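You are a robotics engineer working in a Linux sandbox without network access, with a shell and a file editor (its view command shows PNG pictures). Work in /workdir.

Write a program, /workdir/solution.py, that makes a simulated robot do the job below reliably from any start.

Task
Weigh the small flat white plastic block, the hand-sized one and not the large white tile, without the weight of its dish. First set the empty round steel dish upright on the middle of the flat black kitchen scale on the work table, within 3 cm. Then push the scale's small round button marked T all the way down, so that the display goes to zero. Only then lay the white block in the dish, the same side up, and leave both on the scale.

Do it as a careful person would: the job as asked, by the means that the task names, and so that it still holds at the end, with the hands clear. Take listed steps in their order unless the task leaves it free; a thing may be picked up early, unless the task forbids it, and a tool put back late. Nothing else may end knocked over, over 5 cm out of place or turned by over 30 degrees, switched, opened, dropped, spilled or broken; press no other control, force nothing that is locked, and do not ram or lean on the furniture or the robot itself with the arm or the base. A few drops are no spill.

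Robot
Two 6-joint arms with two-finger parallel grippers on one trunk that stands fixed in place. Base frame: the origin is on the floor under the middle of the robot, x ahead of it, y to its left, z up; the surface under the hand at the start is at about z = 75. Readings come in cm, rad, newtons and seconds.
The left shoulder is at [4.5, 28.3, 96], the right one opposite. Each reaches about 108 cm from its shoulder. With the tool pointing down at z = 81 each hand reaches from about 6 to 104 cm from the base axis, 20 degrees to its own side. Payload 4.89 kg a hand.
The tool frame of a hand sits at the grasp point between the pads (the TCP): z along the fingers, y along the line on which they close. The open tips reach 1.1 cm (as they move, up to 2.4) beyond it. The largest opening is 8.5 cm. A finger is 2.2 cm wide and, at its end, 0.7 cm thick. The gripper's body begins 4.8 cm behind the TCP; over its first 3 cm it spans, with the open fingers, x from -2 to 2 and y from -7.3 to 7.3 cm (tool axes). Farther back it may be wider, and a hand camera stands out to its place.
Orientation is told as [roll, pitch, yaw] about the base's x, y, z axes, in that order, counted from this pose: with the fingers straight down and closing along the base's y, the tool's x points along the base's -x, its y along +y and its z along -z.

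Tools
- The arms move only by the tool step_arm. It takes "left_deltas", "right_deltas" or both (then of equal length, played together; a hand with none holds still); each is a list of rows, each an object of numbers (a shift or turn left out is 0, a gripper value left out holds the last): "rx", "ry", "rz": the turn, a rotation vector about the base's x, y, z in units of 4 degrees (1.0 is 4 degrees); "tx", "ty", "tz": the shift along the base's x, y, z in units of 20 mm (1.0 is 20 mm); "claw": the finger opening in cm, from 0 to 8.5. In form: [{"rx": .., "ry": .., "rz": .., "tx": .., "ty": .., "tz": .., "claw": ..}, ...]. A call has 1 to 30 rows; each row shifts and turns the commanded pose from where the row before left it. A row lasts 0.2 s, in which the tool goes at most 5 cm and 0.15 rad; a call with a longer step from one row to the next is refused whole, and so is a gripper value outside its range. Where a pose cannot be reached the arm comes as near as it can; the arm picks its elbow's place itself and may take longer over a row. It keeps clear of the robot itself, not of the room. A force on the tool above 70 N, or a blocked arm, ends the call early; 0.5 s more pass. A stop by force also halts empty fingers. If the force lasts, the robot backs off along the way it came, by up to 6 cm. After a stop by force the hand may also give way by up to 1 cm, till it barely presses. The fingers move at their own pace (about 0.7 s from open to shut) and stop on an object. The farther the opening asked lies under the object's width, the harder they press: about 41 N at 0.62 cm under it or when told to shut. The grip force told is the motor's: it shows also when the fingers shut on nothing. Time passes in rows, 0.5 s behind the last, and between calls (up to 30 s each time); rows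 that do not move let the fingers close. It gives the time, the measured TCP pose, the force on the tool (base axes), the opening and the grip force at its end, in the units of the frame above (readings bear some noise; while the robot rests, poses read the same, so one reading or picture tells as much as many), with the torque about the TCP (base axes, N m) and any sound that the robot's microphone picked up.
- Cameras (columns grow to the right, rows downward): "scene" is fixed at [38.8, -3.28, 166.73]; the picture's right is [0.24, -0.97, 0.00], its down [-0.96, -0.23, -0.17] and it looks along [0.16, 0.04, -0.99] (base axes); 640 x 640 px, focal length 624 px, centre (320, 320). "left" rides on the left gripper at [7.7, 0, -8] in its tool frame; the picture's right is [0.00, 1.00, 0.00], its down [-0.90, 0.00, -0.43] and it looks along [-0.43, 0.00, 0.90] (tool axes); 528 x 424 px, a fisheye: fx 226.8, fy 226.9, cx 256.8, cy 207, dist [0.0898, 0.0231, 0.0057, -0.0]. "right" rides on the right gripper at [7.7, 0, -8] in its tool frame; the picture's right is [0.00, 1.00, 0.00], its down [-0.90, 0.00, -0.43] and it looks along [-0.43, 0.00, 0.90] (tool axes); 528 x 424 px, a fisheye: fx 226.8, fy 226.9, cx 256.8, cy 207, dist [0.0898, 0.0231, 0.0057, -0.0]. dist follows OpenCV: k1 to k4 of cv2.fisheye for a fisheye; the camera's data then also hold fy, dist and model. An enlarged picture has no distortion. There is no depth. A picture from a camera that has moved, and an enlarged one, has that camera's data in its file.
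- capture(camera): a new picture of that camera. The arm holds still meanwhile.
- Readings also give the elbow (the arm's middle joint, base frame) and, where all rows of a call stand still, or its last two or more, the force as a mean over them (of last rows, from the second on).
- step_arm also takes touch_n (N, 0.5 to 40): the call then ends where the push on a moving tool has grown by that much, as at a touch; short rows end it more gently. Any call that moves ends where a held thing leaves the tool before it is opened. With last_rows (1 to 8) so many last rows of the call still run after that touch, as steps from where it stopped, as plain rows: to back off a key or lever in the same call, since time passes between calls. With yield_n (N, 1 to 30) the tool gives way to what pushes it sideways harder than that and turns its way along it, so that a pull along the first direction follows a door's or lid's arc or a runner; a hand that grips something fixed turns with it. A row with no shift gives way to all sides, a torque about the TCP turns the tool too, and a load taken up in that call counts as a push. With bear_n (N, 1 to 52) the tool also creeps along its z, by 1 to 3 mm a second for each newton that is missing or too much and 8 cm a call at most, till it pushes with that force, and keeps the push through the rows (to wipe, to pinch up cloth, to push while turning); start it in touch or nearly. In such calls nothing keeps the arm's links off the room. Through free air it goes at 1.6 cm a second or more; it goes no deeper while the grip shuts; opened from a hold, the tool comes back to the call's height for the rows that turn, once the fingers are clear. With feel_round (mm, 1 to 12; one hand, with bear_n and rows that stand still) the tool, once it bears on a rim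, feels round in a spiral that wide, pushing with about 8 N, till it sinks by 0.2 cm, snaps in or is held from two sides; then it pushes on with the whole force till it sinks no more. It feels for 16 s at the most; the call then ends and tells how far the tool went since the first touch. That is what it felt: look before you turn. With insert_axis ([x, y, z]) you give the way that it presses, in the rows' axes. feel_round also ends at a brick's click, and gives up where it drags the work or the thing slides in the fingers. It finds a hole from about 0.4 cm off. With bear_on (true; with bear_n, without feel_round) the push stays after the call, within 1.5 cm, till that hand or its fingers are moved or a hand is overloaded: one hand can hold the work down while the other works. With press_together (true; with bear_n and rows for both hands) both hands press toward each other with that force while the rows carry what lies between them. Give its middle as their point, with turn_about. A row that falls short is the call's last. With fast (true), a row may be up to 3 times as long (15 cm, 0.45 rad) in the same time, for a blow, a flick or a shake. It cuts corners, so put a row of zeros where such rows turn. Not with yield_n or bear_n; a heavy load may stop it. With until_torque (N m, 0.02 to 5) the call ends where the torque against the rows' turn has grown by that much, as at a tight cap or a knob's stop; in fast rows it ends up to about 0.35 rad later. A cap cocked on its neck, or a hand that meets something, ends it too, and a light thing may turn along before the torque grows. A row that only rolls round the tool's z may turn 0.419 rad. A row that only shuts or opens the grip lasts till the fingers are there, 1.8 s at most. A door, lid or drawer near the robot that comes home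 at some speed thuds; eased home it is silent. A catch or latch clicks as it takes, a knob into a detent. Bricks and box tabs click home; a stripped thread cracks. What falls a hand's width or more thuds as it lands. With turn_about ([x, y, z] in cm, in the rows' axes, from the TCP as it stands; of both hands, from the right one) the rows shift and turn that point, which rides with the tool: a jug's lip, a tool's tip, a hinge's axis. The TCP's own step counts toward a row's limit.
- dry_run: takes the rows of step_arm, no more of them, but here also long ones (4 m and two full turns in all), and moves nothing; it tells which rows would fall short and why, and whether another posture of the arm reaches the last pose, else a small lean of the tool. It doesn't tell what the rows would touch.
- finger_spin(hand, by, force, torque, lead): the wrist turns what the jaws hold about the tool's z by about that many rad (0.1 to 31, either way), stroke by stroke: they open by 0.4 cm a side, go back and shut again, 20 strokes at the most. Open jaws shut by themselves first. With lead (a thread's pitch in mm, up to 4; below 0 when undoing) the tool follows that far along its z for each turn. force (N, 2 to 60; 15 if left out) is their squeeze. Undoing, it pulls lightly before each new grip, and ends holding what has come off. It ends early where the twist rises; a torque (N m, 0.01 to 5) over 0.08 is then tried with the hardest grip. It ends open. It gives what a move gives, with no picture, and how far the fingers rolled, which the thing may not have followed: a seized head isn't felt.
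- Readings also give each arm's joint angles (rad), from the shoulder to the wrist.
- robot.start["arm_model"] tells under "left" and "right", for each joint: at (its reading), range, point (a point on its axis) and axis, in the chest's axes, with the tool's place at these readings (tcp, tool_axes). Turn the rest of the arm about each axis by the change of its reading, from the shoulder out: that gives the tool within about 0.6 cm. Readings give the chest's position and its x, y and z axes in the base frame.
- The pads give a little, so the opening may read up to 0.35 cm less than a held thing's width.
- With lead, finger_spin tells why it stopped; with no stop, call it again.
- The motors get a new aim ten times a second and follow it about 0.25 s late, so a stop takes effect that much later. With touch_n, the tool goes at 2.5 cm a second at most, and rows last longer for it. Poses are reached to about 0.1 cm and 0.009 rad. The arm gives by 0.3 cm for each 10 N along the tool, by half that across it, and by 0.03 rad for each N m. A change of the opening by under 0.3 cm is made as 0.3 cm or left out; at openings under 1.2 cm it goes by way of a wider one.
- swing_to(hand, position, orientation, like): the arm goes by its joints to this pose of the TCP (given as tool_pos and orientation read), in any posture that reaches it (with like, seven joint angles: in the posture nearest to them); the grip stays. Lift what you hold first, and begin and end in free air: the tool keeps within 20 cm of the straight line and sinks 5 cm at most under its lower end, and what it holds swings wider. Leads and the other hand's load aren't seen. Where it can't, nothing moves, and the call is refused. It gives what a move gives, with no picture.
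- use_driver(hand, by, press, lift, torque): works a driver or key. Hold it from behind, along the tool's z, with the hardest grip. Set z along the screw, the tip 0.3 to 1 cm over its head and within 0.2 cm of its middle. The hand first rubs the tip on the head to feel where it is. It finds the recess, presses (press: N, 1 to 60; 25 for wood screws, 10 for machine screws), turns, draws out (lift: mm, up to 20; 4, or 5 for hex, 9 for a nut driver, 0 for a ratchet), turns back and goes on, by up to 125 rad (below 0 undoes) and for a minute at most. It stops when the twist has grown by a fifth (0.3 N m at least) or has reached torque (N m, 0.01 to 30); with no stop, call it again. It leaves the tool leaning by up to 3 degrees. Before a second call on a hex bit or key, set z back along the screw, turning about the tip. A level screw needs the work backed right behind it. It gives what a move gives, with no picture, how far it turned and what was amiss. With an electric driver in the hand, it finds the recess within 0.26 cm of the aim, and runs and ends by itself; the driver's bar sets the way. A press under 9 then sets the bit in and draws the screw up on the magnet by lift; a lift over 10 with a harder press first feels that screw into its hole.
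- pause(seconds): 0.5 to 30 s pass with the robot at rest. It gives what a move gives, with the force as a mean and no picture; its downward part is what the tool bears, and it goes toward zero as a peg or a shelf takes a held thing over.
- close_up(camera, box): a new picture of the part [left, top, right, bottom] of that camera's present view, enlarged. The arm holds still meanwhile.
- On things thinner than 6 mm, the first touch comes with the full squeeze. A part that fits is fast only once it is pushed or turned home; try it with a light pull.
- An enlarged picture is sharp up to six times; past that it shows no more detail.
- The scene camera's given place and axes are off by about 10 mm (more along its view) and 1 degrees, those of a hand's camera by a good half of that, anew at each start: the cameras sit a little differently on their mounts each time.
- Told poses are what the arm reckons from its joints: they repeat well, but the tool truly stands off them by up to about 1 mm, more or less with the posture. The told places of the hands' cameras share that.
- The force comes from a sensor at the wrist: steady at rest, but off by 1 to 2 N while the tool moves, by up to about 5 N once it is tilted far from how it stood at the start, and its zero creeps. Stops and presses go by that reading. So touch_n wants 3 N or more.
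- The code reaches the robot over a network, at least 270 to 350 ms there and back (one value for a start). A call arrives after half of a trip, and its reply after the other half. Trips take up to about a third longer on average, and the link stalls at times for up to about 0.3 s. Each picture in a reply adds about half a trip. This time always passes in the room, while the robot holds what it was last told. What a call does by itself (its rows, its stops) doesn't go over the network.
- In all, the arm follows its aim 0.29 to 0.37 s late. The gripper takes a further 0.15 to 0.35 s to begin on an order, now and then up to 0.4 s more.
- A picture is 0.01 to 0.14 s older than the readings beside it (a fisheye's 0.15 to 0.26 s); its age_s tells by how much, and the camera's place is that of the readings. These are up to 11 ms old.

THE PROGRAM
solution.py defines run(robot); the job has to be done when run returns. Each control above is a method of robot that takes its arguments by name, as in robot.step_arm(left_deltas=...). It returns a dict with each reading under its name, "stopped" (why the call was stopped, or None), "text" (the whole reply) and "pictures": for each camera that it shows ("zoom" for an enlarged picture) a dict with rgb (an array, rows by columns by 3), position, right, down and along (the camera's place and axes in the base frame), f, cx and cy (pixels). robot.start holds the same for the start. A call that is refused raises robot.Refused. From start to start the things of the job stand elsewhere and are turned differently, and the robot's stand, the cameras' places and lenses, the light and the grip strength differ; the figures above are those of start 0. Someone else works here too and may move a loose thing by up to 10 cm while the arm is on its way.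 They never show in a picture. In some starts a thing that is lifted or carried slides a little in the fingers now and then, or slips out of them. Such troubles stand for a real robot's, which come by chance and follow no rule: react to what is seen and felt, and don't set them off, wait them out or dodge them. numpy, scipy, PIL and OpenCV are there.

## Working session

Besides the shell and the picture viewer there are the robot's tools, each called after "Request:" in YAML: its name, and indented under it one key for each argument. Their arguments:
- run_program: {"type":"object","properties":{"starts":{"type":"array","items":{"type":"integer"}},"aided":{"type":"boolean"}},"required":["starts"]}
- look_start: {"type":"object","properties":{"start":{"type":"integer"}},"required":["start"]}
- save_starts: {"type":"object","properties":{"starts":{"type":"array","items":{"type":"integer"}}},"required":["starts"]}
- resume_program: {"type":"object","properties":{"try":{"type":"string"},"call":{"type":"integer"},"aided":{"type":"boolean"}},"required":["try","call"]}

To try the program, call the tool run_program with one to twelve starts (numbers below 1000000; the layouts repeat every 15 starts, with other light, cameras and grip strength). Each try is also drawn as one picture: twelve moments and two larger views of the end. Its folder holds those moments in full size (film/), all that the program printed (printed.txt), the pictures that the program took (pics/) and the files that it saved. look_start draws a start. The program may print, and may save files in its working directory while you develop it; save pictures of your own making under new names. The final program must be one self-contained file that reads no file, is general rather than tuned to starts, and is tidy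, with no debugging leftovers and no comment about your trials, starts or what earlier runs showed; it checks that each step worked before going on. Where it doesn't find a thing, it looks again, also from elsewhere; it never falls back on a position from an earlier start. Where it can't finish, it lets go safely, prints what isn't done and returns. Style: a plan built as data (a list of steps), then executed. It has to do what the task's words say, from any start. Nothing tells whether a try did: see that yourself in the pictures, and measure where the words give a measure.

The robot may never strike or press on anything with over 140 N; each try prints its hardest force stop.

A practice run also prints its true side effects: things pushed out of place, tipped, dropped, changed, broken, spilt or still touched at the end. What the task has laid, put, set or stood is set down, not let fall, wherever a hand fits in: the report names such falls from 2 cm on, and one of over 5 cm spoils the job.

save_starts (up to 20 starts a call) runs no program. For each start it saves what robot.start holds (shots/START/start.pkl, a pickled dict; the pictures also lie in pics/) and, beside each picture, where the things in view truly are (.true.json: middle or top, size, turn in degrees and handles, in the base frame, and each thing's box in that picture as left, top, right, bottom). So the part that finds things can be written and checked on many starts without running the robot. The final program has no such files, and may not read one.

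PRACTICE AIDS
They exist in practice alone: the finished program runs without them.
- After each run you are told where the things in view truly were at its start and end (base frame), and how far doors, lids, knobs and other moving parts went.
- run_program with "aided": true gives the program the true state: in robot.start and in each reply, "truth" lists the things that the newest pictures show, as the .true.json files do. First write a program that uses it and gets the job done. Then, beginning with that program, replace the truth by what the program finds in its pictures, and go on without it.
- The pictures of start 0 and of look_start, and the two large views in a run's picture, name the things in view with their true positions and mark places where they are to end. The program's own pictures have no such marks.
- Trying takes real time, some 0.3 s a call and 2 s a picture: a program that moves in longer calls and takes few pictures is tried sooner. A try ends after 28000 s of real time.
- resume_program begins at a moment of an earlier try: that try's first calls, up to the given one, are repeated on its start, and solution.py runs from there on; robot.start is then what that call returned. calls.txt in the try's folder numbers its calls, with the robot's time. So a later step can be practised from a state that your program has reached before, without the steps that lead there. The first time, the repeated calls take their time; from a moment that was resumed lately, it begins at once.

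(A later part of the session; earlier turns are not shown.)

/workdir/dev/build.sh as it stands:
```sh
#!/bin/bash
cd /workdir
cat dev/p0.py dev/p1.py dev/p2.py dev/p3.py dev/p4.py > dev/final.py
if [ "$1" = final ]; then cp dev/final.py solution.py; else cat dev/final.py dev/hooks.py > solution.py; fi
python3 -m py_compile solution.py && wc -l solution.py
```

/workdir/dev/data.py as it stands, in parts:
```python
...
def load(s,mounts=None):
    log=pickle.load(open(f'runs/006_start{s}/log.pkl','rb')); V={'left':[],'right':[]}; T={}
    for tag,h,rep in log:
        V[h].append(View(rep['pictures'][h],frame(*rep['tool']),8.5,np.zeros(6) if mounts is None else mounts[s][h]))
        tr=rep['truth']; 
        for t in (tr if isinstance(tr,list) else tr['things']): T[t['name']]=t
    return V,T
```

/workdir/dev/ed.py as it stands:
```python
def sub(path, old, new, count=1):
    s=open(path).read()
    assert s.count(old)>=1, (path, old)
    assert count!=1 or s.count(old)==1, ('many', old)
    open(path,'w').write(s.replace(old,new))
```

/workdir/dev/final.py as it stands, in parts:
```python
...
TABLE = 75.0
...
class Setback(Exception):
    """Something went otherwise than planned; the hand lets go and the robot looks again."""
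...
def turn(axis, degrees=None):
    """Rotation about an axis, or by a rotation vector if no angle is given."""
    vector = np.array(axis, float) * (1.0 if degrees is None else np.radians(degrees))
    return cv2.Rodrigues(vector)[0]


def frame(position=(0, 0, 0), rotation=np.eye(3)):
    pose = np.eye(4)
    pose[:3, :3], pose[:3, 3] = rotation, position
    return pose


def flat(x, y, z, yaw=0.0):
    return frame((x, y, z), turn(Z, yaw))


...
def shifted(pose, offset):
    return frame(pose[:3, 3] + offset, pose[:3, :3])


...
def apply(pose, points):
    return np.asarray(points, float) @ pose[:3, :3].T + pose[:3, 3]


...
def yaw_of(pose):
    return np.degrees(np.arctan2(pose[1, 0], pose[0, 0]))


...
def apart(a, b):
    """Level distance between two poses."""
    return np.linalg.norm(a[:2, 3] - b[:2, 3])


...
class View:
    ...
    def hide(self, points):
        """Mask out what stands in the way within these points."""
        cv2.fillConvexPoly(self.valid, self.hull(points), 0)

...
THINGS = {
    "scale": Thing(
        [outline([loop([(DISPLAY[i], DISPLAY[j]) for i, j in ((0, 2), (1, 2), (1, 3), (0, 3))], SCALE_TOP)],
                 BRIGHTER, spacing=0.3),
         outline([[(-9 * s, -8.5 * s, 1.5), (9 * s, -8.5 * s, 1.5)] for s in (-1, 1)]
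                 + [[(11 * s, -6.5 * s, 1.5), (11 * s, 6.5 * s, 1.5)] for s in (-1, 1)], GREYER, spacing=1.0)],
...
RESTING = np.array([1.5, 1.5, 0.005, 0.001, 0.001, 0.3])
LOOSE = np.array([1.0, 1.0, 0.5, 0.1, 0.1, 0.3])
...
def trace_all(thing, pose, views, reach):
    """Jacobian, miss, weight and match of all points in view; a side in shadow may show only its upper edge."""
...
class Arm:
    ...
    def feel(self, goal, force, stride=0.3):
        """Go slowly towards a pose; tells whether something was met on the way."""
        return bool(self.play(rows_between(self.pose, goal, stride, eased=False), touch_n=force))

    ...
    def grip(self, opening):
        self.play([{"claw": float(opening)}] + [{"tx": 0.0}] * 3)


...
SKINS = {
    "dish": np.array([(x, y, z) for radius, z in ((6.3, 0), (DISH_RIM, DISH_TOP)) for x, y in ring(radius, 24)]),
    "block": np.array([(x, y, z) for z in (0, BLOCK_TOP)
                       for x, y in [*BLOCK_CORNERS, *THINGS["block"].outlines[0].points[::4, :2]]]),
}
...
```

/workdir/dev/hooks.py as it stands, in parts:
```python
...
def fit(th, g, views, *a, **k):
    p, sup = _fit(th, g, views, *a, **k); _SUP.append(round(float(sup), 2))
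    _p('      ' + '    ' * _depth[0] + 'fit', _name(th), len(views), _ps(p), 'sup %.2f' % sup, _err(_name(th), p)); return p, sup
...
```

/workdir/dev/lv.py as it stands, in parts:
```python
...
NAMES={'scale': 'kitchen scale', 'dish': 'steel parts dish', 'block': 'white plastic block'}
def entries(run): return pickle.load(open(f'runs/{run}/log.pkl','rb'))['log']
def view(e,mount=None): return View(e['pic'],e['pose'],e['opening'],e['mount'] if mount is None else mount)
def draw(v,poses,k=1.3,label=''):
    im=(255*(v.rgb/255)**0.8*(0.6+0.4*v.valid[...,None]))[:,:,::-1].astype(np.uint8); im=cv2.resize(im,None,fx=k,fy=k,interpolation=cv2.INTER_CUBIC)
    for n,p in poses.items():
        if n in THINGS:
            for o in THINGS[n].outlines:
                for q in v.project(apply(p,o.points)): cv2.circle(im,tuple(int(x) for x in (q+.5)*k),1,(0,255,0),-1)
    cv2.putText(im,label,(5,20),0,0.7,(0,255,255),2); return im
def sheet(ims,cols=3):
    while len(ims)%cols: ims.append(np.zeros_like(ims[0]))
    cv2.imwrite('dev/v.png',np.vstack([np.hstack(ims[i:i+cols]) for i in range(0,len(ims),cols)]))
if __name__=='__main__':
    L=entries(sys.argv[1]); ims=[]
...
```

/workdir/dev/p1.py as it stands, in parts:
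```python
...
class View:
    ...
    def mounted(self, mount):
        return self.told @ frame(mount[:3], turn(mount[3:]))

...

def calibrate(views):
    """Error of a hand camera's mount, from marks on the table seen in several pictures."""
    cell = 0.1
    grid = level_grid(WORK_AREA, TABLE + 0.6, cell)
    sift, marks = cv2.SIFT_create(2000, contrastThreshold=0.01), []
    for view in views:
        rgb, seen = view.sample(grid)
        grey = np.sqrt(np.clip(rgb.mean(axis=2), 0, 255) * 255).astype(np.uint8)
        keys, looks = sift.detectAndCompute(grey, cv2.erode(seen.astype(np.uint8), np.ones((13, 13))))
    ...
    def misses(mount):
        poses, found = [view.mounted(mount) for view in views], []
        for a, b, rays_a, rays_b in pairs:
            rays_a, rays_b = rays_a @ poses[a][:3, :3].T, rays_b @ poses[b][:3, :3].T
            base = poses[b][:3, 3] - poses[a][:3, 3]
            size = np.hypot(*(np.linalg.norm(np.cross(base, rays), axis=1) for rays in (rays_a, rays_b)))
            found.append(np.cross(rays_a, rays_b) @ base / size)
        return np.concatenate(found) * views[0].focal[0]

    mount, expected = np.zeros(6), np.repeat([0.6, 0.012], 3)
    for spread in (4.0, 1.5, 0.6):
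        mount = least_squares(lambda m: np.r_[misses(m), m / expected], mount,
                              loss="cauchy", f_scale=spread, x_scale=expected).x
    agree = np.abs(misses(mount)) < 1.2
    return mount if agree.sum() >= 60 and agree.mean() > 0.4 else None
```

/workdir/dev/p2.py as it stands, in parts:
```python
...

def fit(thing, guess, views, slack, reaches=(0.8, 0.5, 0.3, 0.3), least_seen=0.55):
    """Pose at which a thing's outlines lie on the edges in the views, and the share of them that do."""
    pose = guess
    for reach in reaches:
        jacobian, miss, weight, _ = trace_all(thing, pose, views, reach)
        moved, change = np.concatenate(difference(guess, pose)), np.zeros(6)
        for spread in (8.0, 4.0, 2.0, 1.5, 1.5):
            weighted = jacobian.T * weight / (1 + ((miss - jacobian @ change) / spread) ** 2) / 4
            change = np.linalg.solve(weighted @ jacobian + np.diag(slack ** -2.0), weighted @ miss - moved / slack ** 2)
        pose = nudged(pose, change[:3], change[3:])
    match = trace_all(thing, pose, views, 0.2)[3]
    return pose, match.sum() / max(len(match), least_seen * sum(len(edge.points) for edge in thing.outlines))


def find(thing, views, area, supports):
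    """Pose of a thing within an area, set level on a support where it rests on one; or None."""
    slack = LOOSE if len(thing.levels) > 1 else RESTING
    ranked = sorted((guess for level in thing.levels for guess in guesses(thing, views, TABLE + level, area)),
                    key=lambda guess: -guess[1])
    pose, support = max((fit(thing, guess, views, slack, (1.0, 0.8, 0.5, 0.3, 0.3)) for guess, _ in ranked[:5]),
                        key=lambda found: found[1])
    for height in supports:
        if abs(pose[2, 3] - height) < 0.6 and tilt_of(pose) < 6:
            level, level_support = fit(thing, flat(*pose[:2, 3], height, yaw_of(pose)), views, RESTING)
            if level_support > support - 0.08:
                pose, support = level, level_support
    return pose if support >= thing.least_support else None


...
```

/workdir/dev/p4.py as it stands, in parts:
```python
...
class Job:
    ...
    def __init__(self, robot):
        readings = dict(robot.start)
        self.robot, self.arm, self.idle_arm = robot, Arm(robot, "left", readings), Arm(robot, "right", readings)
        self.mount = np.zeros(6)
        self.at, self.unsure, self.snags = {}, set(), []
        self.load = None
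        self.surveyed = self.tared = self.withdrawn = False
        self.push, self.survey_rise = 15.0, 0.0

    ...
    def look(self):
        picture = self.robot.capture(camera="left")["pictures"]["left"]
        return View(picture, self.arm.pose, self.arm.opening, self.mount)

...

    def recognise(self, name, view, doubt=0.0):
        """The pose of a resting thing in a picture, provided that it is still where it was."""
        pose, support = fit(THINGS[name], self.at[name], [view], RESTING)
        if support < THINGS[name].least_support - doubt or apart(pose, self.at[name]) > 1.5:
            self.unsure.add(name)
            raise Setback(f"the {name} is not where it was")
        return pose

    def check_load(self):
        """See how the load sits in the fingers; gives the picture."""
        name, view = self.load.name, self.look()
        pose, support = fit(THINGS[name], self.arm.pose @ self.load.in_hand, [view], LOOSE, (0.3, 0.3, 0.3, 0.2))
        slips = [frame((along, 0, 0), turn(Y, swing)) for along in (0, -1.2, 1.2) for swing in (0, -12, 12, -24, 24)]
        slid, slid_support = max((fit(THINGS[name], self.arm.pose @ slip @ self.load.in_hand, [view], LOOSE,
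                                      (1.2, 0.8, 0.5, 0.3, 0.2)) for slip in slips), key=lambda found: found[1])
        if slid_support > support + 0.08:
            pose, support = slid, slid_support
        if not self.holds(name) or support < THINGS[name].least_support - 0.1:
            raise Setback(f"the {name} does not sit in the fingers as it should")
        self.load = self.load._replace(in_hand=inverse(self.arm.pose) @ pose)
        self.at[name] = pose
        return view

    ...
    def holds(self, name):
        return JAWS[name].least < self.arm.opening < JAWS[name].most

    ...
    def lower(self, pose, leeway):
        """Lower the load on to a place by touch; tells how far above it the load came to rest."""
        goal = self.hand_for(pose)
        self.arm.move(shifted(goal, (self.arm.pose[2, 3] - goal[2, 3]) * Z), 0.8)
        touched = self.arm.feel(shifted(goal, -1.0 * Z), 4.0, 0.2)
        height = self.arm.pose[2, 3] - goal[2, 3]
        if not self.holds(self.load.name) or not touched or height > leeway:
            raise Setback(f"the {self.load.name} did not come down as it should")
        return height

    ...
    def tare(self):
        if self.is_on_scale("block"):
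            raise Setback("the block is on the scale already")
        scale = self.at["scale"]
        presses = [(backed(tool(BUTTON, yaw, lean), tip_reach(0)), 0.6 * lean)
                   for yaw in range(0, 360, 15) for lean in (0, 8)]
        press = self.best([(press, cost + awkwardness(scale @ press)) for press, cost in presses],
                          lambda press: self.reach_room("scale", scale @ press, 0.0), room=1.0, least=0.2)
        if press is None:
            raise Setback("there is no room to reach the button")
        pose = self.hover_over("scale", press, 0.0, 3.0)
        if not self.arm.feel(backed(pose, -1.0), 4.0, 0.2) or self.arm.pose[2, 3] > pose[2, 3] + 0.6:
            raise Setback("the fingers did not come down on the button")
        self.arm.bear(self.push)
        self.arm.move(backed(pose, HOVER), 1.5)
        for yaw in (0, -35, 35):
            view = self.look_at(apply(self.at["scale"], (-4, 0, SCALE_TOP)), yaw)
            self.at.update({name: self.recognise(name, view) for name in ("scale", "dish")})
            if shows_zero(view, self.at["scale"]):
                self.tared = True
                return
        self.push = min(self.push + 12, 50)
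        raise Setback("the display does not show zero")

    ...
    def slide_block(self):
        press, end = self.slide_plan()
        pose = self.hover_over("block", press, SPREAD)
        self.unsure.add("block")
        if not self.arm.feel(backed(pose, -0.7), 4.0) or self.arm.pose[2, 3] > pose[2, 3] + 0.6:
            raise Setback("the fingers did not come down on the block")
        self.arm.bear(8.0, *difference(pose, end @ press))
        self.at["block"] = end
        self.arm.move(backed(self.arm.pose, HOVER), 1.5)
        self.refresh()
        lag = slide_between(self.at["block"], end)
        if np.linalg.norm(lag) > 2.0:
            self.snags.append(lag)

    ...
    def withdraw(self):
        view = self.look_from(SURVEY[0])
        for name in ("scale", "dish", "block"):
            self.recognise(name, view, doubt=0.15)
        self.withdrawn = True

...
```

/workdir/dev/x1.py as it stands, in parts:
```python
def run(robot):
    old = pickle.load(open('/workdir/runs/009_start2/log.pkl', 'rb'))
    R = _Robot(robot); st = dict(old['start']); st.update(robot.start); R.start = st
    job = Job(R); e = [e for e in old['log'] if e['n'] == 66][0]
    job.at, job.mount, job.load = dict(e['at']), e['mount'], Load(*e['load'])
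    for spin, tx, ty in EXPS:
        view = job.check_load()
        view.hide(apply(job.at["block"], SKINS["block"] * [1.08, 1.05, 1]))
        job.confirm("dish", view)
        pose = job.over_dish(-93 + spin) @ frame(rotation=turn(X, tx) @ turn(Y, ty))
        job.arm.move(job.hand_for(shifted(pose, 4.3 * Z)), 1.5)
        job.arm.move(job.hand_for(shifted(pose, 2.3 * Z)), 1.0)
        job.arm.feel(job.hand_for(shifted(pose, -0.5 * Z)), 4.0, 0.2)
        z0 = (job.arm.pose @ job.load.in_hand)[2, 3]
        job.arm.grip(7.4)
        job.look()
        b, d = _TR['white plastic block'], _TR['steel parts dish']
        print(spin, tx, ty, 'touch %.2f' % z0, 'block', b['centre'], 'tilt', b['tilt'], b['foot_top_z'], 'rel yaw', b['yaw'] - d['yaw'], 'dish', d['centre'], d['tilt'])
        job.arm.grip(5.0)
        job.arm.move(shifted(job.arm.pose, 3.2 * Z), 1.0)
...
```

View /workdir/dev/v.png

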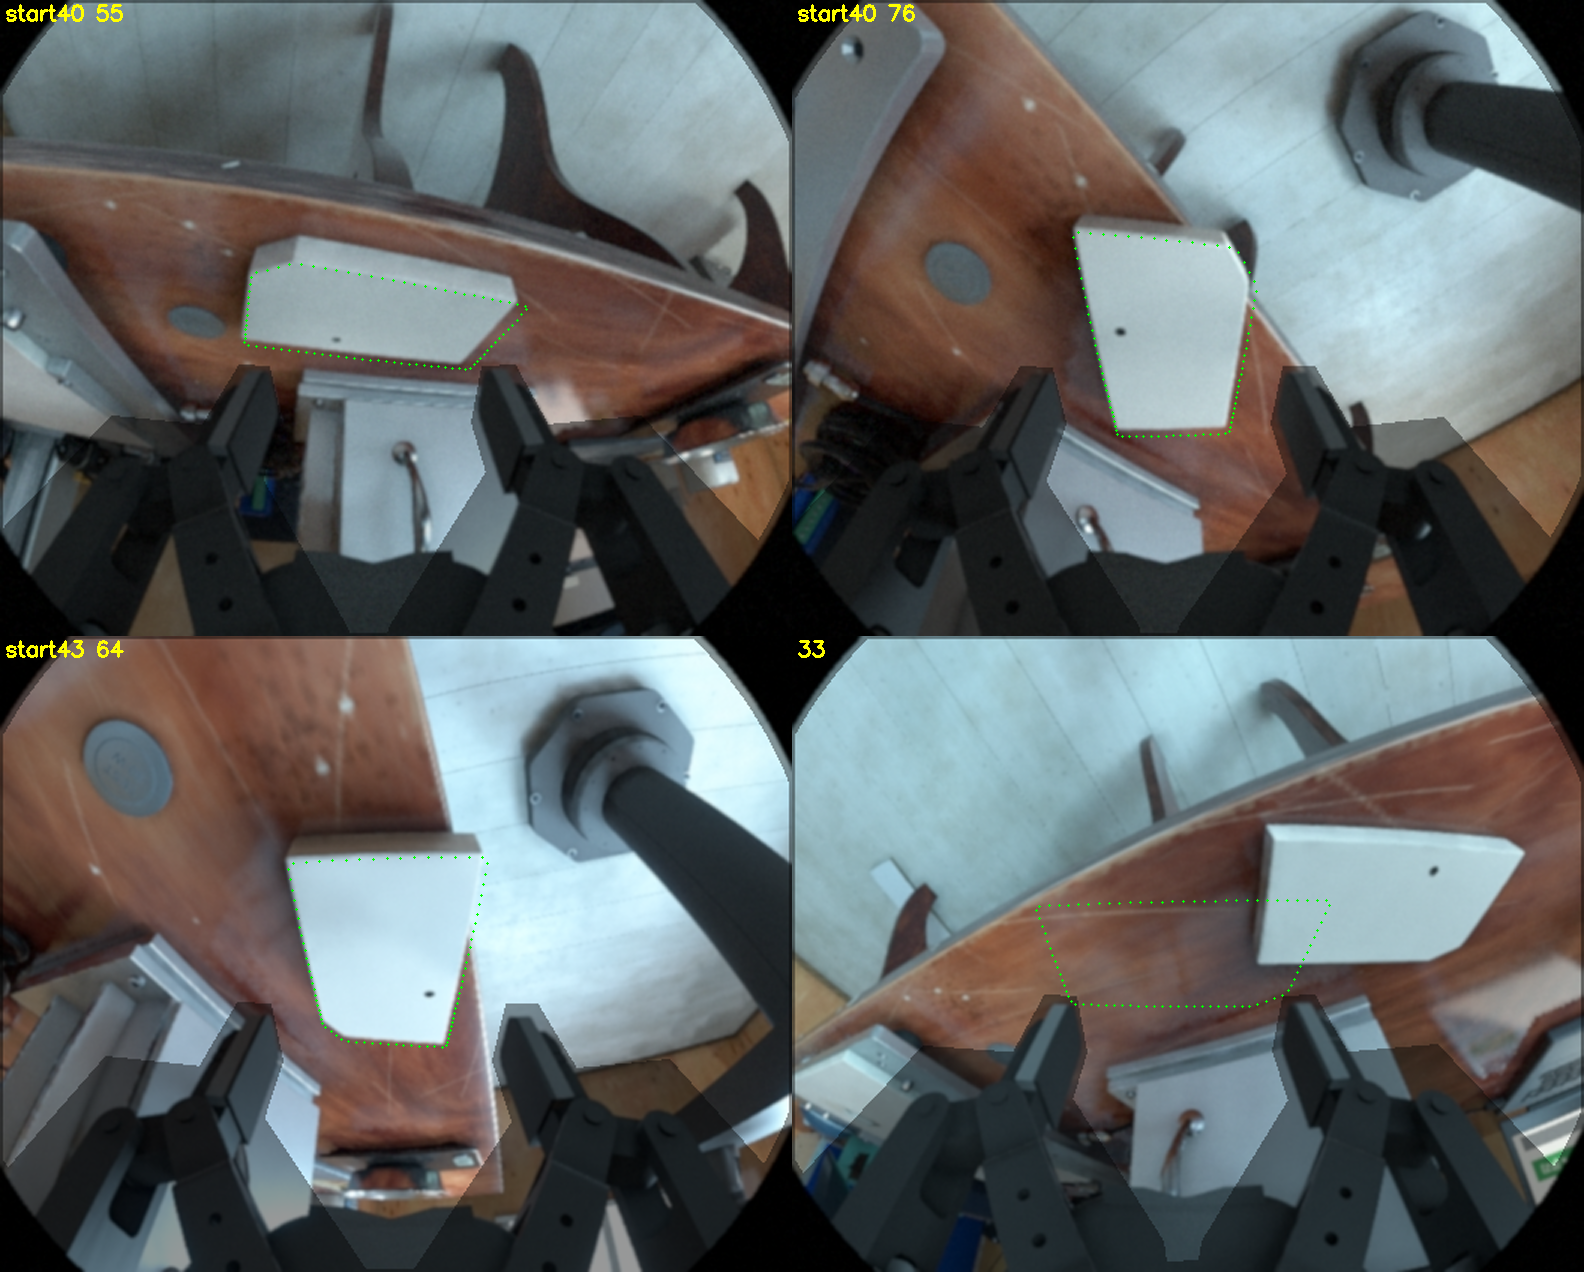

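```bash
cd /workdir && cat > dev/t10.py <<'E'
import re,glob,sys
exec(open('dev/lv.py').read().split("if __name__")[0])
rows=[]
for d in sorted(sum((glob.glob(f'runs/{r}_start*') for r in sys.argv[1:]),[])):
    L={e['n']:e for e in entries(d[5:])}; n=None; seen=set()
    for line in open(d+'/dev.txt'):
        m=re.match(r'\s+#(\d+) picture',line)
        if m: n=int(m[1])
        m=re.match(r'      fit (\w+) 1 ',line)
        if m and (n,m[1]) not in seen and not (L[n]['load'] and L[n]['load'][0] in (m[1],'dish')):
            seen.add((n,m[1])); e=L[n]; name=m[1]; v=view(e); t=e['truth'].get(NAMES[name])
            if e['load']: v.hide(apply(e['pose']@e['load'][1],SKINS['block']*[1.08,1.05,1]))
            c=lambda p: np.linalg.norm(apply(p,(0,0,.7))[:2]-t['centre'][:2])
            p1,s1=fit(THINGS[name],e['at'][name],[v],RESTING,(0.3,0.3,0.3,0.2))
            p2,s2=fit(THINGS[name],e['at'][name],[v],RESTING)
            rows.append((name,d[5:],n,e['pose'][0,3]<45 and e['pose'][2,3]>100,c(e['at'][name]),s1,c(p1),s2,c(p2)))
for name in ('scale','dish','block'):
    for far in (False,True):
        R=[r for r in rows if r[0]==name and r[3]==far and r[4]<1.2]; A=np.array([r[4:] for r in R])
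        print(name,'far' if far else 'near',len(R),'prior err mean/max %.2f %.2f | short sup min %.2f err %.2f %.2f | wide sup min %.2f err %.2f %.2f | best min %.2f'%(A[:,0].mean(),A[:,0].max(),A[:,1].min(),A[:,2].mean(),A[:,2].max(),A[:,3].min(),A[:,4].mean(),A[:,4].max(),np.maximum(A[:,1],A[:,3]).min()))
        for r in sorted(R,key=lambda r:max(r[5],r[7]))[:2]: print('    ',r[1:3],np.array(r[4:]))
    for r in rows:
        if r[0]==name and r[4]>=1.2: print('  MOVED',r[1:3],np.array(r[4:]))
E
python3 dev/t10.py 009 011; grep -h LOAD runs/011_*/dev.txt | cut -c1-140
```

```text
scale near 34 prior err mean/max 0.16 0.57 | short sup min 0.77 err 0.16 0.57 | wide sup min 0.77 err 0.16 0.57 | best min 0.77
     ('011_start41', 46) [0.11 0.77 0.15 0.77 0.15]
     ('011_start43', 47) [0.16 0.79 0.11 0.79 0.11]
scale far 15 prior err mean/max 0.13 0.23 | short sup min 0.78 err 0.21 0.39 | wide sup min 0.79 err 0.21 0.39 | best min 0.79
     ('011_start38', 92) [0.15 0.78 0.28 0.79 0.28]
     ('009_start0', 109) [0.13 0.79 0.1  0.79 0.1 ]
dish near 49 prior err mean/max 0.15 0.31 | short sup min 0.71 err 0.15 0.31 | wide sup min 0.71 err 0.15 0.31 | best min 0.71
     ('009_start6', 90) [0.04 0.71 0.2  0.71 0.2 ]
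     ('009_start6', 33) [0.31 0.75 0.22 0.75 0.19]
dish far 15 prior err mean/max 0.14 0.28 | short sup min 0.67 err 0.33 0.51 | wide sup min 0.67 err 0.33 0.51 | best min 0.67
     ('009_start1', 85) [0.17 0.67 0.46 0.67 0.45]
     ('009_start7', 86) [0.16 0.69 0.37 0.69 0.36]
  MOVED ('009_start1', 21) [8.97 0.1  9.2  0.13 8.48]
  MOVED ('009_start6', 22) [8.88 0.23 8.83 0.27 8.53]
  MOVED ('009_start7', 22) [6.2  0.21 6.16 0.21 6.18]
  MOVED ('011_start30', 21) [7.85 0.2  7.77 0.21 7.73]
  MOVED ('011_start38', 21) [8.72 0.26 8.84 0.26 8.83]
block near 40 prior err mean/max 0.20 0.37 | short sup min 0.67 err 0.17 0.37 | wide sup min 0.65 err 0.30 0.79 | best min 0.68
     ('011_start40', 100) [0.13 0.68 0.19 0.65 0.39]
     ('011_start40', 92) [0.16 0.72 0.17 0.69 0.36]
block far 15 prior err mean/max 0.16 0.34 | short sup min 0.89 err 0.22 0.57 | wide sup min 0.89 err 0.22 0.57 | best min 0.89
     ('009_start7', 86) [0.11 0.89 0.15 0.89 0.15]
     ('009_start1', 85) [0.07 0.9  0.28 0.9  0.29]
  MOVED ('011_start33', 50) [ 9.23  0.24  9.93  0.25 10.  ]
      LOAD dish [69.05 -4.07 78.48] y-0 t0.5 sups 0.85 0.87 slid [-0.   0.1 -0.1] [0. 0. 0.] ERR [ 0.04 -0.09 -0.02] tilt 1
      LOAD dish [67.62 13.86 78.66] y-0 t0.6 sups 0.82 0.82 slid [0.1 0.  0.1] [-0. -0.  0.] ERR [ 0.1  -0.03  0.06] tilt 1
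      LOAD block [ 56.62 -25.89  76.88] y33 t0.6 sups 0.99 0.99 slid [ 0.  -0.2 -0.1] [-0. -1.  0.] ERR [ 0.01 -0.29 -0.12] tilt 0 dyaw -0.3
      LOAD block [67.55 13.98 82.29] y78 t0.1 sups 0.99 0.99 slid [-0.1 -0.   0. ] [0. 0. 0.] ERR [ 0.15 -0.22 -0.11] tilt 1 dyaw 0.2
      LOAD dish [60.5  -4.64 78.25] y0 t0.7 sups 0.81 0.81 slid [ 0.1  0.1 -0.2] [ 0. -0. -0.] ERR [-0.01  0.14 -0.15] tilt 1
      LOAD dish [67.36 14.07 78.47] y0 t0.3 sups 0.79 0.79 slid [-0.  -0.1 -0.1] [-0. -0. -0.] ERR [-0.05  0.06 -0.13] tilt 1
      LOAD block [ 57.73 -13.65  76.76] y-38 t0.9 sups 0.98 0.98 slid [-0.   0.3 -0.2] [0. 1. 0.] ERR [-0.16  0.14 -0.24] tilt 0 dyaw -0.2
      LOAD block [67.14 13.93 82.17] y-98 t0.2 sups 0.98 0.98 slid [-0.2 -0.  -0. ] [-0.  0. -0.] ERR [-0.06  0.13 -0.23] tilt 1 dyaw 0.1
      LOAD dish [67.86 -6.68 78.  ] y0 t4.9 sups 0.51 0.79 slid [-0.4  0.  -0.7] [-5.  1. -0.] ERR [-0.09 -0.21 -0.1 ] tilt 5
      LOAD dish [72.79 14.06 78.45] y0 t1.4 sups 0.76 0.76 slid [ 0.4  0.2 -0.2] [-0. -1.  0.] ERR [ 0.34  0.07 -0.35] tilt 0
      LOAD block [ 63.15 -28.14  76.74] y-93 t0.8 sups 0.98 0.98 slid [ 0.1  0.  -0.3] [1. 0. 0.] ERR [ 0.05 -0.05 -0.26] tilt 0 dyaw 0.1
      LOAD block [72.06 13.52 82.23] y-93 t0.2 sups 0.99 0.99 slid [ 0. -0.  0.] [ 0.  0. -0.] ERR [ 0.06 -0.08 -0.27] tilt 1 dyaw 0.1
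      LOAD dish [67.66  4.76 77.03] y-0 t3.4 sups 0.2 0.87 slid [-0.3  0.1 -1.3] [3. 0. 0.] ERR [0.06 0.23 0.02] tilt 3
      LOAD dish [67.64 23.91 78.49] y0 t0.8 sups 0.81 0.83 slid [ 0.1 -0.1 -0.2] [-0. -0.  0.] ERR [ 0.13  0.13 -0.11] tilt 1
      LOAD block [ 56.02 -14.65  76.79] y-44 t0.7 sups 0.92 0.92 slid [ 0.1  0.1 -0.2] [0. 0. 0.] ERR [-0.07  0.14 -0.21] tilt 0 dyaw 0.4
      LOAD block [67.4  23.92 82.24] y-104 t0.4 sups 0.99 0.99 slid [0.  0.1 0. ] [ 0. -0. -0.] ERR [ 0.1   0.11 -0.16] tilt 0 dyaw 0.3
      LOAD dish [62.01 -5.2  78.4 ] y-0 t0.9 sups 0.79 0.79 slid [-0.1 -0.  -0. ] [ 1.  1. -0.] ERR [ 0.04  0.01 -0.5 ] tilt 1
      LOAD dish [67.62 13.87 78.55] y-0 t1.0 sups 0.74 0.74 slid [ 0.2  0.1 -0.1] [ 1. -0.  0.] ERR [ 0.29  0.15 -0.66] tilt 1
      LOAD dish [60.95  5.18 78.41] y0 t0.9 sups 0.85 0.85 slid [ 0.2  0.  -0. ] [ 0. -0. -0.] ERR [0.24 0.05 0.01] tilt 1
      LOAD dish [67.61 23.91 78.46] y1 t0.6 sups 0.76 0.77 slid [-0.  -0.1 -0.1] [ 0.  1. -0.] ERR [ 0.13  0.01 -0.04] tilt 1
      LOAD block [ 57.41 -17.17  76.78] y-34 t1.0 sups 0.93 0.94 slid [ 0.2  0.2 -0.2] [1. 1. 0.] ERR [ 0.13  0.12 -0.12] tilt 0 dyaw 0.2
      LOAD block [67.68 24.08 82.32] y-93 t0.5 sups 0.99 0.99 slid [-0.   0.1  0. ] [-0.  0. -0.] ERR [ 0.17  0.08 -0.18] tilt 1 dyaw 0.3
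      LOAD dish [60.39 -0.79 78.27] y-0 t1.5 sups 0.85 0.87 slid [-0.1 -0.  -0.2] [ 0. -1. -0.] ERR [-0.15 -0.13 -0.14] tilt 2
      LOAD dish [67.45 18.97 78.6 ] y-0 t0.3 sups 0.87 0.87 slid [0.  0.1 0. ] [-0. -0. -0.] ERR [-0.06 -0.02 -0.1 ] tilt 0
      LOAD block [ 56.99 -26.56  76.81] y-97 t1.2 sups 0.99 0.99 slid [ 0.1  0.1 -0.1] [ 1. -0.  0.] ERR [-0.11  0.03 -0.09] tilt 0 dyaw -0.
      LOAD block [67.3  18.77 82.17] y-97 t0.2 sups 0.99 0.99 slid [-0. -0. -0.] [-0.  0.  0.] ERR [-0.1   0.07 -0.13] tilt 1 dyaw -0.2
      LOAD dish [57.96 -5.45 78.09] y0 t1.1 sups 0.81 0.84 slid [ 0.2  0.  -0.5] [1. 0. 0.] ERR [ 0.06  0.02 -0.31] tilt 1
      LOAD dish [62.58 14.19 78.72] y0 t0.8 sups 0.82 0.82 slid [0.1 0.1 0.1] [-0. -0.  0.] ERR [ 0.16  0.11 -0.28] tilt 0
      LOAD dish [63.72 -0.53 78.28] y1 t0.6 sups 0.8 0.8 slid [ 0.4 -0.1 -0.2] [ 0. -1. -0.] ERR [ 0.11 -0.25 -0.22] tilt 1
      LOAD dish [67.47 18.88 78.68] y1 t0.6 sups 0.85 0.87 slid [-0.1  0.1  0.1] [-0.  1. -0.] ERR [ 0.09 -0.2  -0.12] tilt 1
      LOAD block [ 56.6  -18.37  76.72] y123 t1.1 sups 0.99 0.99 slid [ 0.3  0.  -0.3] [1. 0. 1.] ERR [ 0.1  -0.09 -0.28] tilt 0 dyaw 0.3
      LOAD block [67.53 19.19 82.27] y78 t0.4 sups 0.99 0.99 slid [ 0.1 -0.  -0.1] [ 0. -0.  0.] ERR [ 0.12 -0.21 -0.33] tilt 1 dyaw 0.3
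```

```bash
cd /workdir && cat > dev/t11.py <<'E'
import re,glob,sys
from multiprocessing import Pool
exec(open('dev/lv.py').read().split("if __name__")[0])
src=open('dev/p1.py').read(); src=src[src.index('def calibrate'):].replace('def calibrate','def calibrate2')
src=src.replace('''            found.append(np.cross(rays_a, rays_b) @ base / size)
''','''            found.append(np.cross(rays_a, rays_b) @ base / size)
            if W:
                ranges = [(TABLE - poses[k][2, 3]) / rays[:, 2:] for k, rays in ((a, rays_a), (b, rays_b))]
                gap = base + ranges[1] * rays_b - ranges[0] * rays_a
                extra.append(W * gap @ (base / np.linalg.norm(base)) / np.hypot(*ranges)[:, 0])
''').replace('for view in views], []','for view in views], []; extra = []').replace('return np.concatenate(found) *','return np.concatenate(found + extra) *').replace('(views):','(views, W):').replace('np.abs(misses(mount)) < 1.2','np.abs(misses(mount))[:sum(len(p[2]) for p in pairs)] < 1.2')
exec(src)
def one(d):
    L=entries(d[5:]); V=[view(e,np.zeros(6)) for e in L[:7]]
    m0=calibrate(V[:4])
    for v in V: v.pose=v.mounted(m0)
    out=[]
    for W in (0,0.5,1.0):
        m=calibrate2(V,W); errs=[]
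        for e in L[7:]:
            v=view(e,m)
            if e['load']:
                n=e['load'][0]; p,s=max((fit(THINGS[n],e['pose']@e['load'][1],[v],LOOSE,r) for r in ((.3,.3,.3,.2),(1.2,.8,.5,.3,.2))),key=lambda f:f[1])
                errs.append((0 if n=='dish' else 1,*(apply(p,(0,0,2.1 if n=='dish' else .7))-e['truth'][NAMES[n]]['centre']),s))
            else:
                for n in ('dish','block','scale'):
                    t=e['truth'][NAMES[n]]
                    if np.linalg.norm(e['pose'][:3,3]-t['centre'])<17 and np.linalg.norm(e['at'][n][:2,3]-t['centre'][:2])<.6 and abs(e['at'][n][2,3]-t['foot_top_z'][0])<.3:
                        p,s=fit(THINGS[n],e['at'][n],[v],RESTING,(.3,.3,.3,.2)); errs.append((2+('dish','block','scale').index(n),*(p[:2,3]-t['centre'][:2]),0,s))
        out.append((m,np.array(errs)))
    return d,out
if __name__=='__main__':
    res=Pool(4).map(one,sorted(sum((glob.glob(f'runs/{r}_start*') for r in sys.argv[1:]),[])))
    for d,out in res: print(d[5:],*[(o[0][:3], round(float(o[1][o[1][:,0]<2,3].mean()),2)) for o in out])
    for k in range(3):
        E=np.concatenate([o[k][1] for _,o in res])
        for c,n in enumerate(('dish in hand','block in hand','dish','block','scale')):
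            e=E[E[:,0]==c]; xy=np.hypot(e[:,1],e[:,2])
            print(k,n,len(e),'xy %.2f max %.2f z %.2f sd %.2f min %.2f sup %.2f min %.2f'%(xy.mean(),xy.max(),e[:,3].mean(),e[:,3].std(),e[:,3].min(),e[:,4].mean(),e[:,4].min()))
E
nproc; time python3 dev/t11.py 009 011
```

```text
2multiprocessing.pool.RemoteTraceback: 
"""
Traceback (most recent call last):
  File "/workdir/dev/t11.py", line 16, in one
    for v in V: v.pose=v.mounted(m0)
                       ~~~~~~~~~^^^^
  File "<string>", line 112, in mounted
TypeError: 'NoneType' object is not subscriptable
"""

The above exception was the direct cause of the following exception:

Traceback (most recent call last):
  File "/workdir/dev/t11.py", line 33, in <module>
    res=Pool(4).map(one,sorted(sum((glob.glob(f'runs/{r}_start*') for r in sys.argv[1:]),[])))
TypeError: 'NoneType' object is not subscriptable

real	0m47.807s
user	1m23.267s
sys	0m10.632s
```

```bash
cd /workdir && grep -c "MOUNT None" runs/009_*/dev.txt runs/011_*/dev.txt | grep -v ':0'; sed -i 's/    for v in V: v.pose=v.mounted(m0)/    for v in V: v.pose=v.mounted(np.zeros(6) if m0 is None else m0)/; s/Pool(4)/Pool(2)/' dev/t11.py; export OMP_NUM_THREADS=1 OPENBLAS_NUM_THREADS=1; time python3 dev/t11.py 009 011
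```

```text
runs/009_start1/dev.txt:1
runs/009_start7/dev.txt:1
009_start0 (array([ 0.29, -0.23,  0.01]), -0.22) (array([ 0.29, -0.3 , -0.01]), -0.25) (array([ 0.31, -0.28, -0.05]), -0.23)
009_start1 (array([ 0.08, -0.28,  0.26]), -0.23) (array([ 0.09, -0.37,  0.26]), -0.24) (array([ 0.09, -0.38,  0.21]), -0.21)
009_start2 (array([ 0.01, -0.37, -0.63]), -0.25) (array([ 0.02, -0.37, -0.85]), -0.09) (array([ 0.03, -0.36, -0.89]), -0.05)
009_start3 (array([-0.16,  0.18, -1.1 ]), -0.18) (array([-0.17,  0.16, -1.21]), -0.11) (array([-0.15,  0.18, -1.24]), -0.08)
009_start4 (array([ 0.58,  0.82, -0.54]), -0.12) (array([ 0.59,  0.82, -0.64]), -0.04) (array([ 0.59,  0.81, -0.68]), -0.01)
009_start5 (array([-0.11,  0.45,  0.26]), -0.16) (array([-0.1 ,  0.4 ,  0.28]), -0.18) (array([-0.09,  0.42,  0.23]), -0.15)
009_start6 (array([0.16, 0.5 , 0.97]), -0.29) (array([0.17, 0.54, 0.7 ]), -0.06) (array([0.18, 0.51, 0.65]), -0.05)
009_start7 (array([0.68, 0.86, 1.29]), -0.28) (array([0.73, 0.81, 1.13]), -0.2) (array([0.75, 0.8 , 1.06]), -0.14)
011_start30 (array([ 0.23,  0.39, -0.62]), -0.05) (array([ 0.23,  0.35, -0.6 ]), -0.1) (array([ 0.24,  0.36, -0.61]), -0.08)
011_start33 (array([-0.08, -0.12,  0.03]), -0.19) (array([-0.1 , -0.16, -0.04]), -0.15) (array([-0.1 , -0.14, -0.09]), -0.11)
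011_start38 (array([-0.08,  0.38,  0.17]), -0.24) (array([-0.09,  0.38,  0.07]), -0.24) (array([-0.1 ,  0.38,  0.02]), -0.12)
011_start39 (array([-0.1 , -0.21,  0.88]), -0.11) (array([-0.08, -0.22,  0.79]), -0.04) (array([-0.06, -0.21,  0.73]), 0.01)
011_start40 (array([ 0.3 , -0.18,  0.32]), -0.59) (array([ 0.19, -0.25,  0.11]), -0.43) (array([ 0.17, -0.26,  0.01]), -0.36)
011_start41 (array([ 0.07, -0.  ,  1.42]), -0.06) (array([ 0.07, -0.03,  1.41]), -0.08) (array([ 0.08, -0.02,  1.35]), -0.04)
011_start42 (array([ 0.06,  0.18, -0.29]), -0.11) (array([ 0.07,  0.13, -0.41]), -0.04) (array([ 0.07,  0.17, -0.43]), -0.01)
011_start43 (array([-0.11, -0.37,  0.38]), -0.29) (array([-0.11, -0.35,  0.25]), -0.18) (array([-0.09, -0.31,  0.17]), -0.11)
011_start44 (array([-0.42,  0.14, -0.42]), -0.28) (array([-0.41,  0.14, -0.5 ]), -0.18) (array([-0.39,  0.18, -0.55]), -0.17)
0 dish in hand 34 xy 0.19 max 0.43 z -0.18 sd 0.16 min -0.65 sup 0.82 min 0.74
0 block in hand 30 xy 0.18 max 0.29 z -0.22 sd 0.07 min -0.35 sup 0.97 min 0.82
0 dish 102 xy 0.15 max 0.32 z 0.00 sd 0.00 min 0.00 sup 0.74 min 0.00
0 block 113 xy 0.19 max 0.49 z 0.00 sd 0.00 min 0.00 sup 0.92 min 0.01
0 scale 114 xy 0.14 max 0.57 z 0.00 sd 0.00 min 0.00 sup 0.80 min 0.23
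1 dish in hand 34 xy 0.18 max 0.54 z -0.13 sd 0.13 min -0.52 sup 0.82 min 0.73
1 block in hand 30 xy 0.17 max 0.31 z -0.16 sd 0.07 min -0.27 sup 0.97 min 0.85
1 dish 102 xy 0.15 max 0.46 z 0.00 sd 0.00 min 0.00 sup 0.74 min 0.00
1 block 113 xy 0.21 max 0.67 z 0.00 sd 0.00 min 0.00 sup 0.94 min 0.02
1 scale 114 xy 0.14 max 0.48 z 0.00 sd 0.00 min 0.00 sup 0.80 min 0.23
2 dish in hand 34 xy 0.18 max 0.44 z -0.09 sd 0.13 min -0.45 sup 0.82 min 0.72
2 block in hand 30 xy 0.17 max 0.34 z -0.12 sd 0.07 min -0.21 sup 0.97 min 0.87
2 dish 102 xy 0.14 max 0.36 z 0.00 sd 0.00 min 0.00 sup 0.74 min 0.00
2 block 113 xy 0.21 max 0.99 z 0.00 sd 0.00 min 0.00 sup 0.94 min 0.02
2 scale 114 xy 0.14 max 0.42 z 0.00 sd 0.00 min 0.00 sup 0.80 min 0.23
real	0m50.049s
user	1m25.053s
sys	0m11.195s
```

```bash
cd /workdir && python3 - <<'E'
exec(open('dev/ed.py').read())
sub('dev/p2.py','''def find(thing, views, area, supports):''','''def refit(thing, pose, view, slack, other_guesses):
    """Fit close to a known pose; a fit from farther off has to be clearly better to be taken instead."""
    near = fit(thing, pose, [view], slack, (0.3, 0.3, 0.3, 0.2))
    far = max((fit(thing, guess, [view], slack) for guess in other_guesses), key=lambda found: found[1])
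    return far if far[1] > max(near[1] + 0.08, thing.least_support) else near


def find(thing, views, area, supports):''')
sub('dev/p2.py','reaches=(0.8, 0.5, 0.3, 0.3), least_seen','reaches=(1.1, 0.8, 0.5, 0.3, 0.3), least_seen')
sub('dev/p2.py','''max((fit(thing, guess, views, slack, (1.0, 0.8, 0.5, 0.3, 0.3)) for guess, _ in ranked[:5]),
                        key=lambda found: found[1])''','''max((fit(thing, guess, views, slack) for guess, _ in ranked[:5]), key=lambda found: found[1])''')
sub('dev/p2.py','''flat(*pose[:2, 3], height, yaw_of(pose)), views, RESTING)''','''flat(*pose[:2, 3], height, yaw_of(pose)), views, RESTING,
                                       (0.6, 0.3, 0.3))''')
P='dev/p4.py'
s=open(P).read()
a=s.index('    def recognise('); b=s.index('        self.load = self.load._replace(in_hand')
s=s[:a]+'''    def recognise(self, name, view):
        """The pose of a resting thing in a picture, provided that it is still where it was."""
        known = self.at[name]
        pose, support = refit(THINGS[name], known, view, RESTING, [known])
        if support > THINGS[name].least_support - 0.2 and apart(pose, known) < 1.5:
            return pose
        if name in self.missed_at and apart(self.missed_at[name], known) < 0.5:
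            return known  # missed here before, and then found here by a closer look
        self.missed_at[name] = known
        self.unsure.add(name)
        raise Setback(f"the {name} is not where it was")

    def check_load(self):
        """See how the load sits in the fingers; gives the picture."""
        name, view = self.load.name, self.look()
        slid = [self.arm.pose @ frame((along, 0, 0), turn(Y, swing)) @ self.load.in_hand
                for along, swing in product((0, -1.2, 1.2), (0, -12, 12, -24, 24))]
        pose, support = refit(THINGS[name], self.arm.pose @ self.load.in_hand, view, LOOSE, slid)
        if not self.holds(name) or support < THINGS[name].least_support - 0.15:
            raise Setback(f"the {name} does not sit in the fingers as it should")
'''+s[b:]
open(P,'w').write(s)
sub(P,'self.at, self.unsure, self.snags = {}, set(), []','self.at, self.missed_at, self.unsure, self.snags = {}, {}, set(), []')
sub(P,'self.recognise(name, view, doubt=0.15)','self.recognise(name, view)')
sub(P,'''        self.at["block"] = end
''','''        self.at["block"] = end
        self.arm.grip(8.5)
''')
sub(P,'touched = self.arm.feel(shifted(goal, -1.0 * Z), 4.0, 0.2)','touched = self.arm.feel(shifted(goal, -1.6 * Z), 4.0, 0.2)')
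sub('dev/p1.py','''    agree = np.abs(misses(mount)) < 1.2
''','''    agree = np.abs(misses(mount)) < 1.2
''')
E
dev/build.sh
cat > dev/fs.py <<'E'
import re,glob,sys
res={}
for d in sorted(sum((glob.glob(f'runs/{r}_start*') for r in sys.argv[1:]),[])):
    sups=[]
    for line in open(d+'/dev.txt'):
        m=re.match(r'          fit (\w+) (\d+) .* sup ([\d.]+)',line)
        if m: sups.append((float(m[3]),int(m[2])))
        m=re.match(r'      FIND (\w+) (\S+)',line)
        if m: res.setdefault((m[1],sups[-1][1]),[]).append((max(sups)[0] if m[2]=='None' else sups[-1][0],d[9:],m[2]=='None'))
        if 'FIND' in line or 'LOAD' in line: sups=[]
for k in sorted(res): print(k,len(res[k]),sorted(res[k])[:4])
E
python3 dev/fs.py 009 011
cat > dev/t12.py <<'E'
import glob,sys
exec(open('dev/lv.py').read().split("if __name__")[0])
src=open('dev/p1.py').read(); src=src[src.index('def calibrate'):].replace('    return mount if','    print(int(agree.sum()),round(agree.mean(),2),end=" | ")\n    return mount if'); exec(src)
for d in sorted(sum((glob.glob(f'runs/{r}_start*') for r in sys.argv[1:]),[])):
    L=entries(d[5:]); V=[view(e,np.zeros(6)) for e in L[:7]]; print(d[5:],end=' ')
    m0=calibrate(V[:4])
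    for v in V: v.pose=v.mounted(np.zeros(6) if m0 is None else m0)
    calibrate(V); print()
E
python3 dev/t12.py 009 011
```

```text
1187 solution.py
('block', 2) 42 [(0.59, 'start2', False), (0.62, 'start6', False), (0.63, 'start1', False), (0.64, 'start5', False)]
('block', 7) 17 [(0.95, 'start7', False), (0.96, 'start40', False), (0.96, 'start5', False), (0.97, 'start33', False)]
('dish', 2) 37 [(0.71, 'start40', False), (0.77, 'start6', False), (0.79, 'start38', False), (0.81, 'start7', False)]
('dish', 7) 17 [(0.66, 'start40', False), (0.72, 'start38', False), (0.77, 'start6', False), (0.78, 'start1', False)]
('locker', 4) 17 [(0.5, 'start7', False), (0.56, 'start2', False), (0.56, 'start4', False), (0.57, 'start43', False)]
('locker', 7) 17 [(0.56, 'start43', False), (0.58, 'start40', False), (0.6, 'start44', False), (0.61, 'start2', False)]
('scale', 2) 32 [(0.26, 'start38', False), (0.26, 'start39', False), (0.26, 'start4', False), (0.28, 'start5', False)]
('scale', 4) 17 [(0.41, 'start7', False), (0.52, 'start2', False), (0.55, 'start38', False), (0.56, 'start39', False)]
('scale', 7) 17 [(0.56, 'start43', False), (0.57, 'start1', False), (0.57, 'start38', False), (0.79, 'start40', False)]
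009_start0 140 0.88 | 314 0.74 | 
009_start1 50 0.86 | 129 0.8 | 
009_start2 113 0.9 | 414 0.82 | 
009_start3 167 0.79 | 413 0.69 | 
009_start4 159 0.83 | 480 0.8 | 
009_start5 103 0.86 | 319 0.75 | 
009_start6 82 0.78 | 271 0.8 | 
009_start7 57 0.74 | 197 0.73 | 
011_start30 180 0.89 | 436 0.77 | 
011_start33 69 0.86 | 228 0.82 | 
011_start38 73 0.85 | 225 0.75 | 
011_start39 134 0.86 | 319 0.76 | 
011_start40 62 0.82 | 187 0.71 | 
011_start41 82 0.79 | 181 0.73 | 
011_start42 106 0.81 | 294 0.74 | 
011_start43 87 0.88 | 305 0.83 | 
011_start44 157 0.84 | 359 0.74 | 
```

```bash
cd /workdir && sed -i "s/(max(sups)\[0\] if m\[2\]=='None' else sups\[-1\]\[0\],/(max(sups)[0],/" dev/fs.py && python3 dev/fs.py 009 011 && grep -E "fit (locker|scale) 4|FIND (locker|scale)" runs/009_start7/dev.txt | head -14 | cut -c1-120
```

```text
('block', 2) 42 [(0.98, 'start0', False), (0.98, 'start30', False), (0.98, 'start39', False), (0.98, 'start40', False)]
('block', 7) 17 [(0.96, 'start5', False), (0.96, 'start7', False), (0.97, 'start33', False), (0.98, 'start0', False)]
('dish', 2) 37 [(0.8, 'start6', False), (0.82, 'start1', False), (0.82, 'start38', False), (0.82, 'start7', False)]
('dish', 7) 17 [(0.75, 'start38', False), (0.77, 'start40', False), (0.79, 'start1', False), (0.8, 'start33', False)]
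('locker', 4) 17 [(0.5, 'start7', False), (0.56, 'start2', False), (0.56, 'start4', False), (0.57, 'start43', False)]
('locker', 7) 17 [(0.56, 'start43', False), (0.58, 'start40', False), (0.6, 'start44', False), (0.61, 'start2', False)]
('scale', 2) 32 [(0.73, 'start5', False), (0.73, 'start5', False), (0.76, 'start39', False), (0.76, 'start41', False)]
('scale', 4) 17 [(0.65, 'start7', False), (0.74, 'start1', False), (0.75, 'start4', False), (0.76, 'start2', False)]
('scale', 7) 17 [(0.79, 'start40', False), (0.86, 'start1', False), (0.87, 'start41', False), (0.88, 'start6', False)]
          fit locker 4 [ 68.52 -15.4   75.  ] y-0 t0.0 sup 0.50 
          fit locker 4 [59.16 24.92 75.  ] y-0 t0.0 sup 0.45 
          fit locker 4 [ 68.49 -13.92  75.  ] y-0 t0.0 sup 0.47 
          fit locker 4 [ 68.52 -17.32  75.  ] y-0 t0.0 sup 0.44 
          fit locker 4 [ 68.52 -15.4   75.  ] y-0 t0.0 sup 0.50 
      FIND locker [ 68.52 -15.4   75.  ] y-0 t0.0 
          fit scale 4 [68.8  22.96 75.  ] y-0 t0.0 sup 0.65 ERR [-2.2  -1.04 -0.  ] tilt 0
          fit scale 4 [68.77 21.96 75.  ] y-1 t0.0 sup 0.55 ERR [-2.23 -2.04 -0.  ] tilt 0
          fit scale 4 [68.8  24.16 75.  ] y-0 t0.0 sup 0.54 ERR [-2.2   0.16 -0.  ] tilt 0
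          fit scale 4 [51.81 25.03 75.  ] y175 t0.0 sup 0.41 ERR [-19.19   1.03  -0.  ] tilt 0
      FIND scale [68.8  22.96 75.  ] y-0 t0.0 ERR [-2.2  -1.04 -0.  ] tilt 0
      FIND scale [71.04 23.99 74.99] y0 t0.1 ERR [ 0.04 -0.01 -0.01] tilt 0
      FIND locker [ 70.59 -14.43  75.  ] y-0 t0.1 
      FIND scale [71.13 24.04 75.  ] y-0 t0.0 ERR [ 0.13  0.04 -0.  ] tilt 0
```

```bash
cd /workdir && cat > dev/t13.py <<'E'
import re,glob,sys
exec(open('dev/lv.py').read().split("if __name__")[0])
for d in sorted(sum((glob.glob(f'runs/{r}_start*') for r in sys.argv[1:]),[])):
    L=entries(d[5:]); e=L[7]; sc=np.array(e['truth']['kitchen scale']['centre']); tr=np.array([sc[0]-.3,sc[1]-38.5])
    V=[view(x,e['mount']) for x in L[:4]]; th=THINGS['locker']; p=e['at']['locker']
    parts=[trace_all(th._replace(outlines=[o]),p,V,0.2)[3] for o in th.outlines]
    c=[(np.array([float(x) for x in m[1].split()]),float(m[2])) for m in re.finditer(r'fit locker \d \[(.*?)\].*sup ([\d.]+)',open(d+'/dev.txt').read())]
    false=max([s for q,s in c if np.linalg.norm(q[:2]-tr)>3.5],default=0)
    print(d[5:],(p[:2,3]-tr).round(1),[(len(m),round(float(m.mean()),2)) for m in parts],'false',false)
E
python3 dev/t13.py 009 011; python3 - <<'E'
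exec(open('dev/lv.py').read().split("if __name__")[0])
ims=[]
for run in ('011_start43','009_start2'):
    L=entries(run); e=L[7]
    for x in L[1:4]: ims.append(draw(view(x,e['mount']),{'locker':e['at']['locker']},k=1.0,label=run))
sheet(ims)
E
```

```text
009_start0 [0.  0.1] [(246, 0.54), (109, 0.9), (88, 0.58)] false 0.49
009_start1 [-0.2  0.2] [(253, 0.56), (112, 0.75), (88, 0.69)] false 0.46
009_start2 [-0.1  0. ] [(238, 0.49), (115, 0.8), (88, 0.72)] false 0.49
009_start3 [-0.1  0.2] [(226, 0.63), (110, 0.86), (76, 0.55)] false 0.47
009_start4 [-0.3 -0.1] [(256, 0.56), (108, 0.8), (88, 0.68)] false 0.49
009_start5 [0.1 0. ] [(256, 0.62), (111, 0.8), (88, 0.69)] false 0.46
009_start6 [-0.1 -0. ] [(256, 0.54), (110, 0.86), (88, 0.61)] false 0.48
009_start7 [-0.1  0.1] [(229, 0.57), (109, 0.85), (70, 0.79)] false 0.46
011_start30 [-0.  -0.2] [(229, 0.59), (109, 0.94), (75, 0.42)] false 0.5
011_start33 [-0.2  0.2] [(235, 0.59), (110, 0.83), (82, 0.57)] false 0.48
011_start38 [-0.2  0.1] [(226, 0.56), (108, 0.82), (66, 0.44)] false 0.48
011_start39 [-0.   0.1] [(256, 0.58), (110, 0.9), (88, 0.71)] false 0
011_start40 [-0.4  0. ] [(242, 0.53), (108, 0.86), (88, 0.41)] false 0.47
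011_start41 [0.1 0.1] [(256, 0.57), (109, 0.82), (88, 0.73)] false 0.43
011_start42 [-0.2 -0. ] [(256, 0.6), (109, 0.78), (88, 0.7)] false 0.44
011_start43 [-0.1  0.1] [(237, 0.53), (108, 0.72), (88, 0.47)] false 0.43
011_start44 [-0.2 -0.1] [(247, 0.58), (112, 0.85), (88, 0.59)] false 0.47
```

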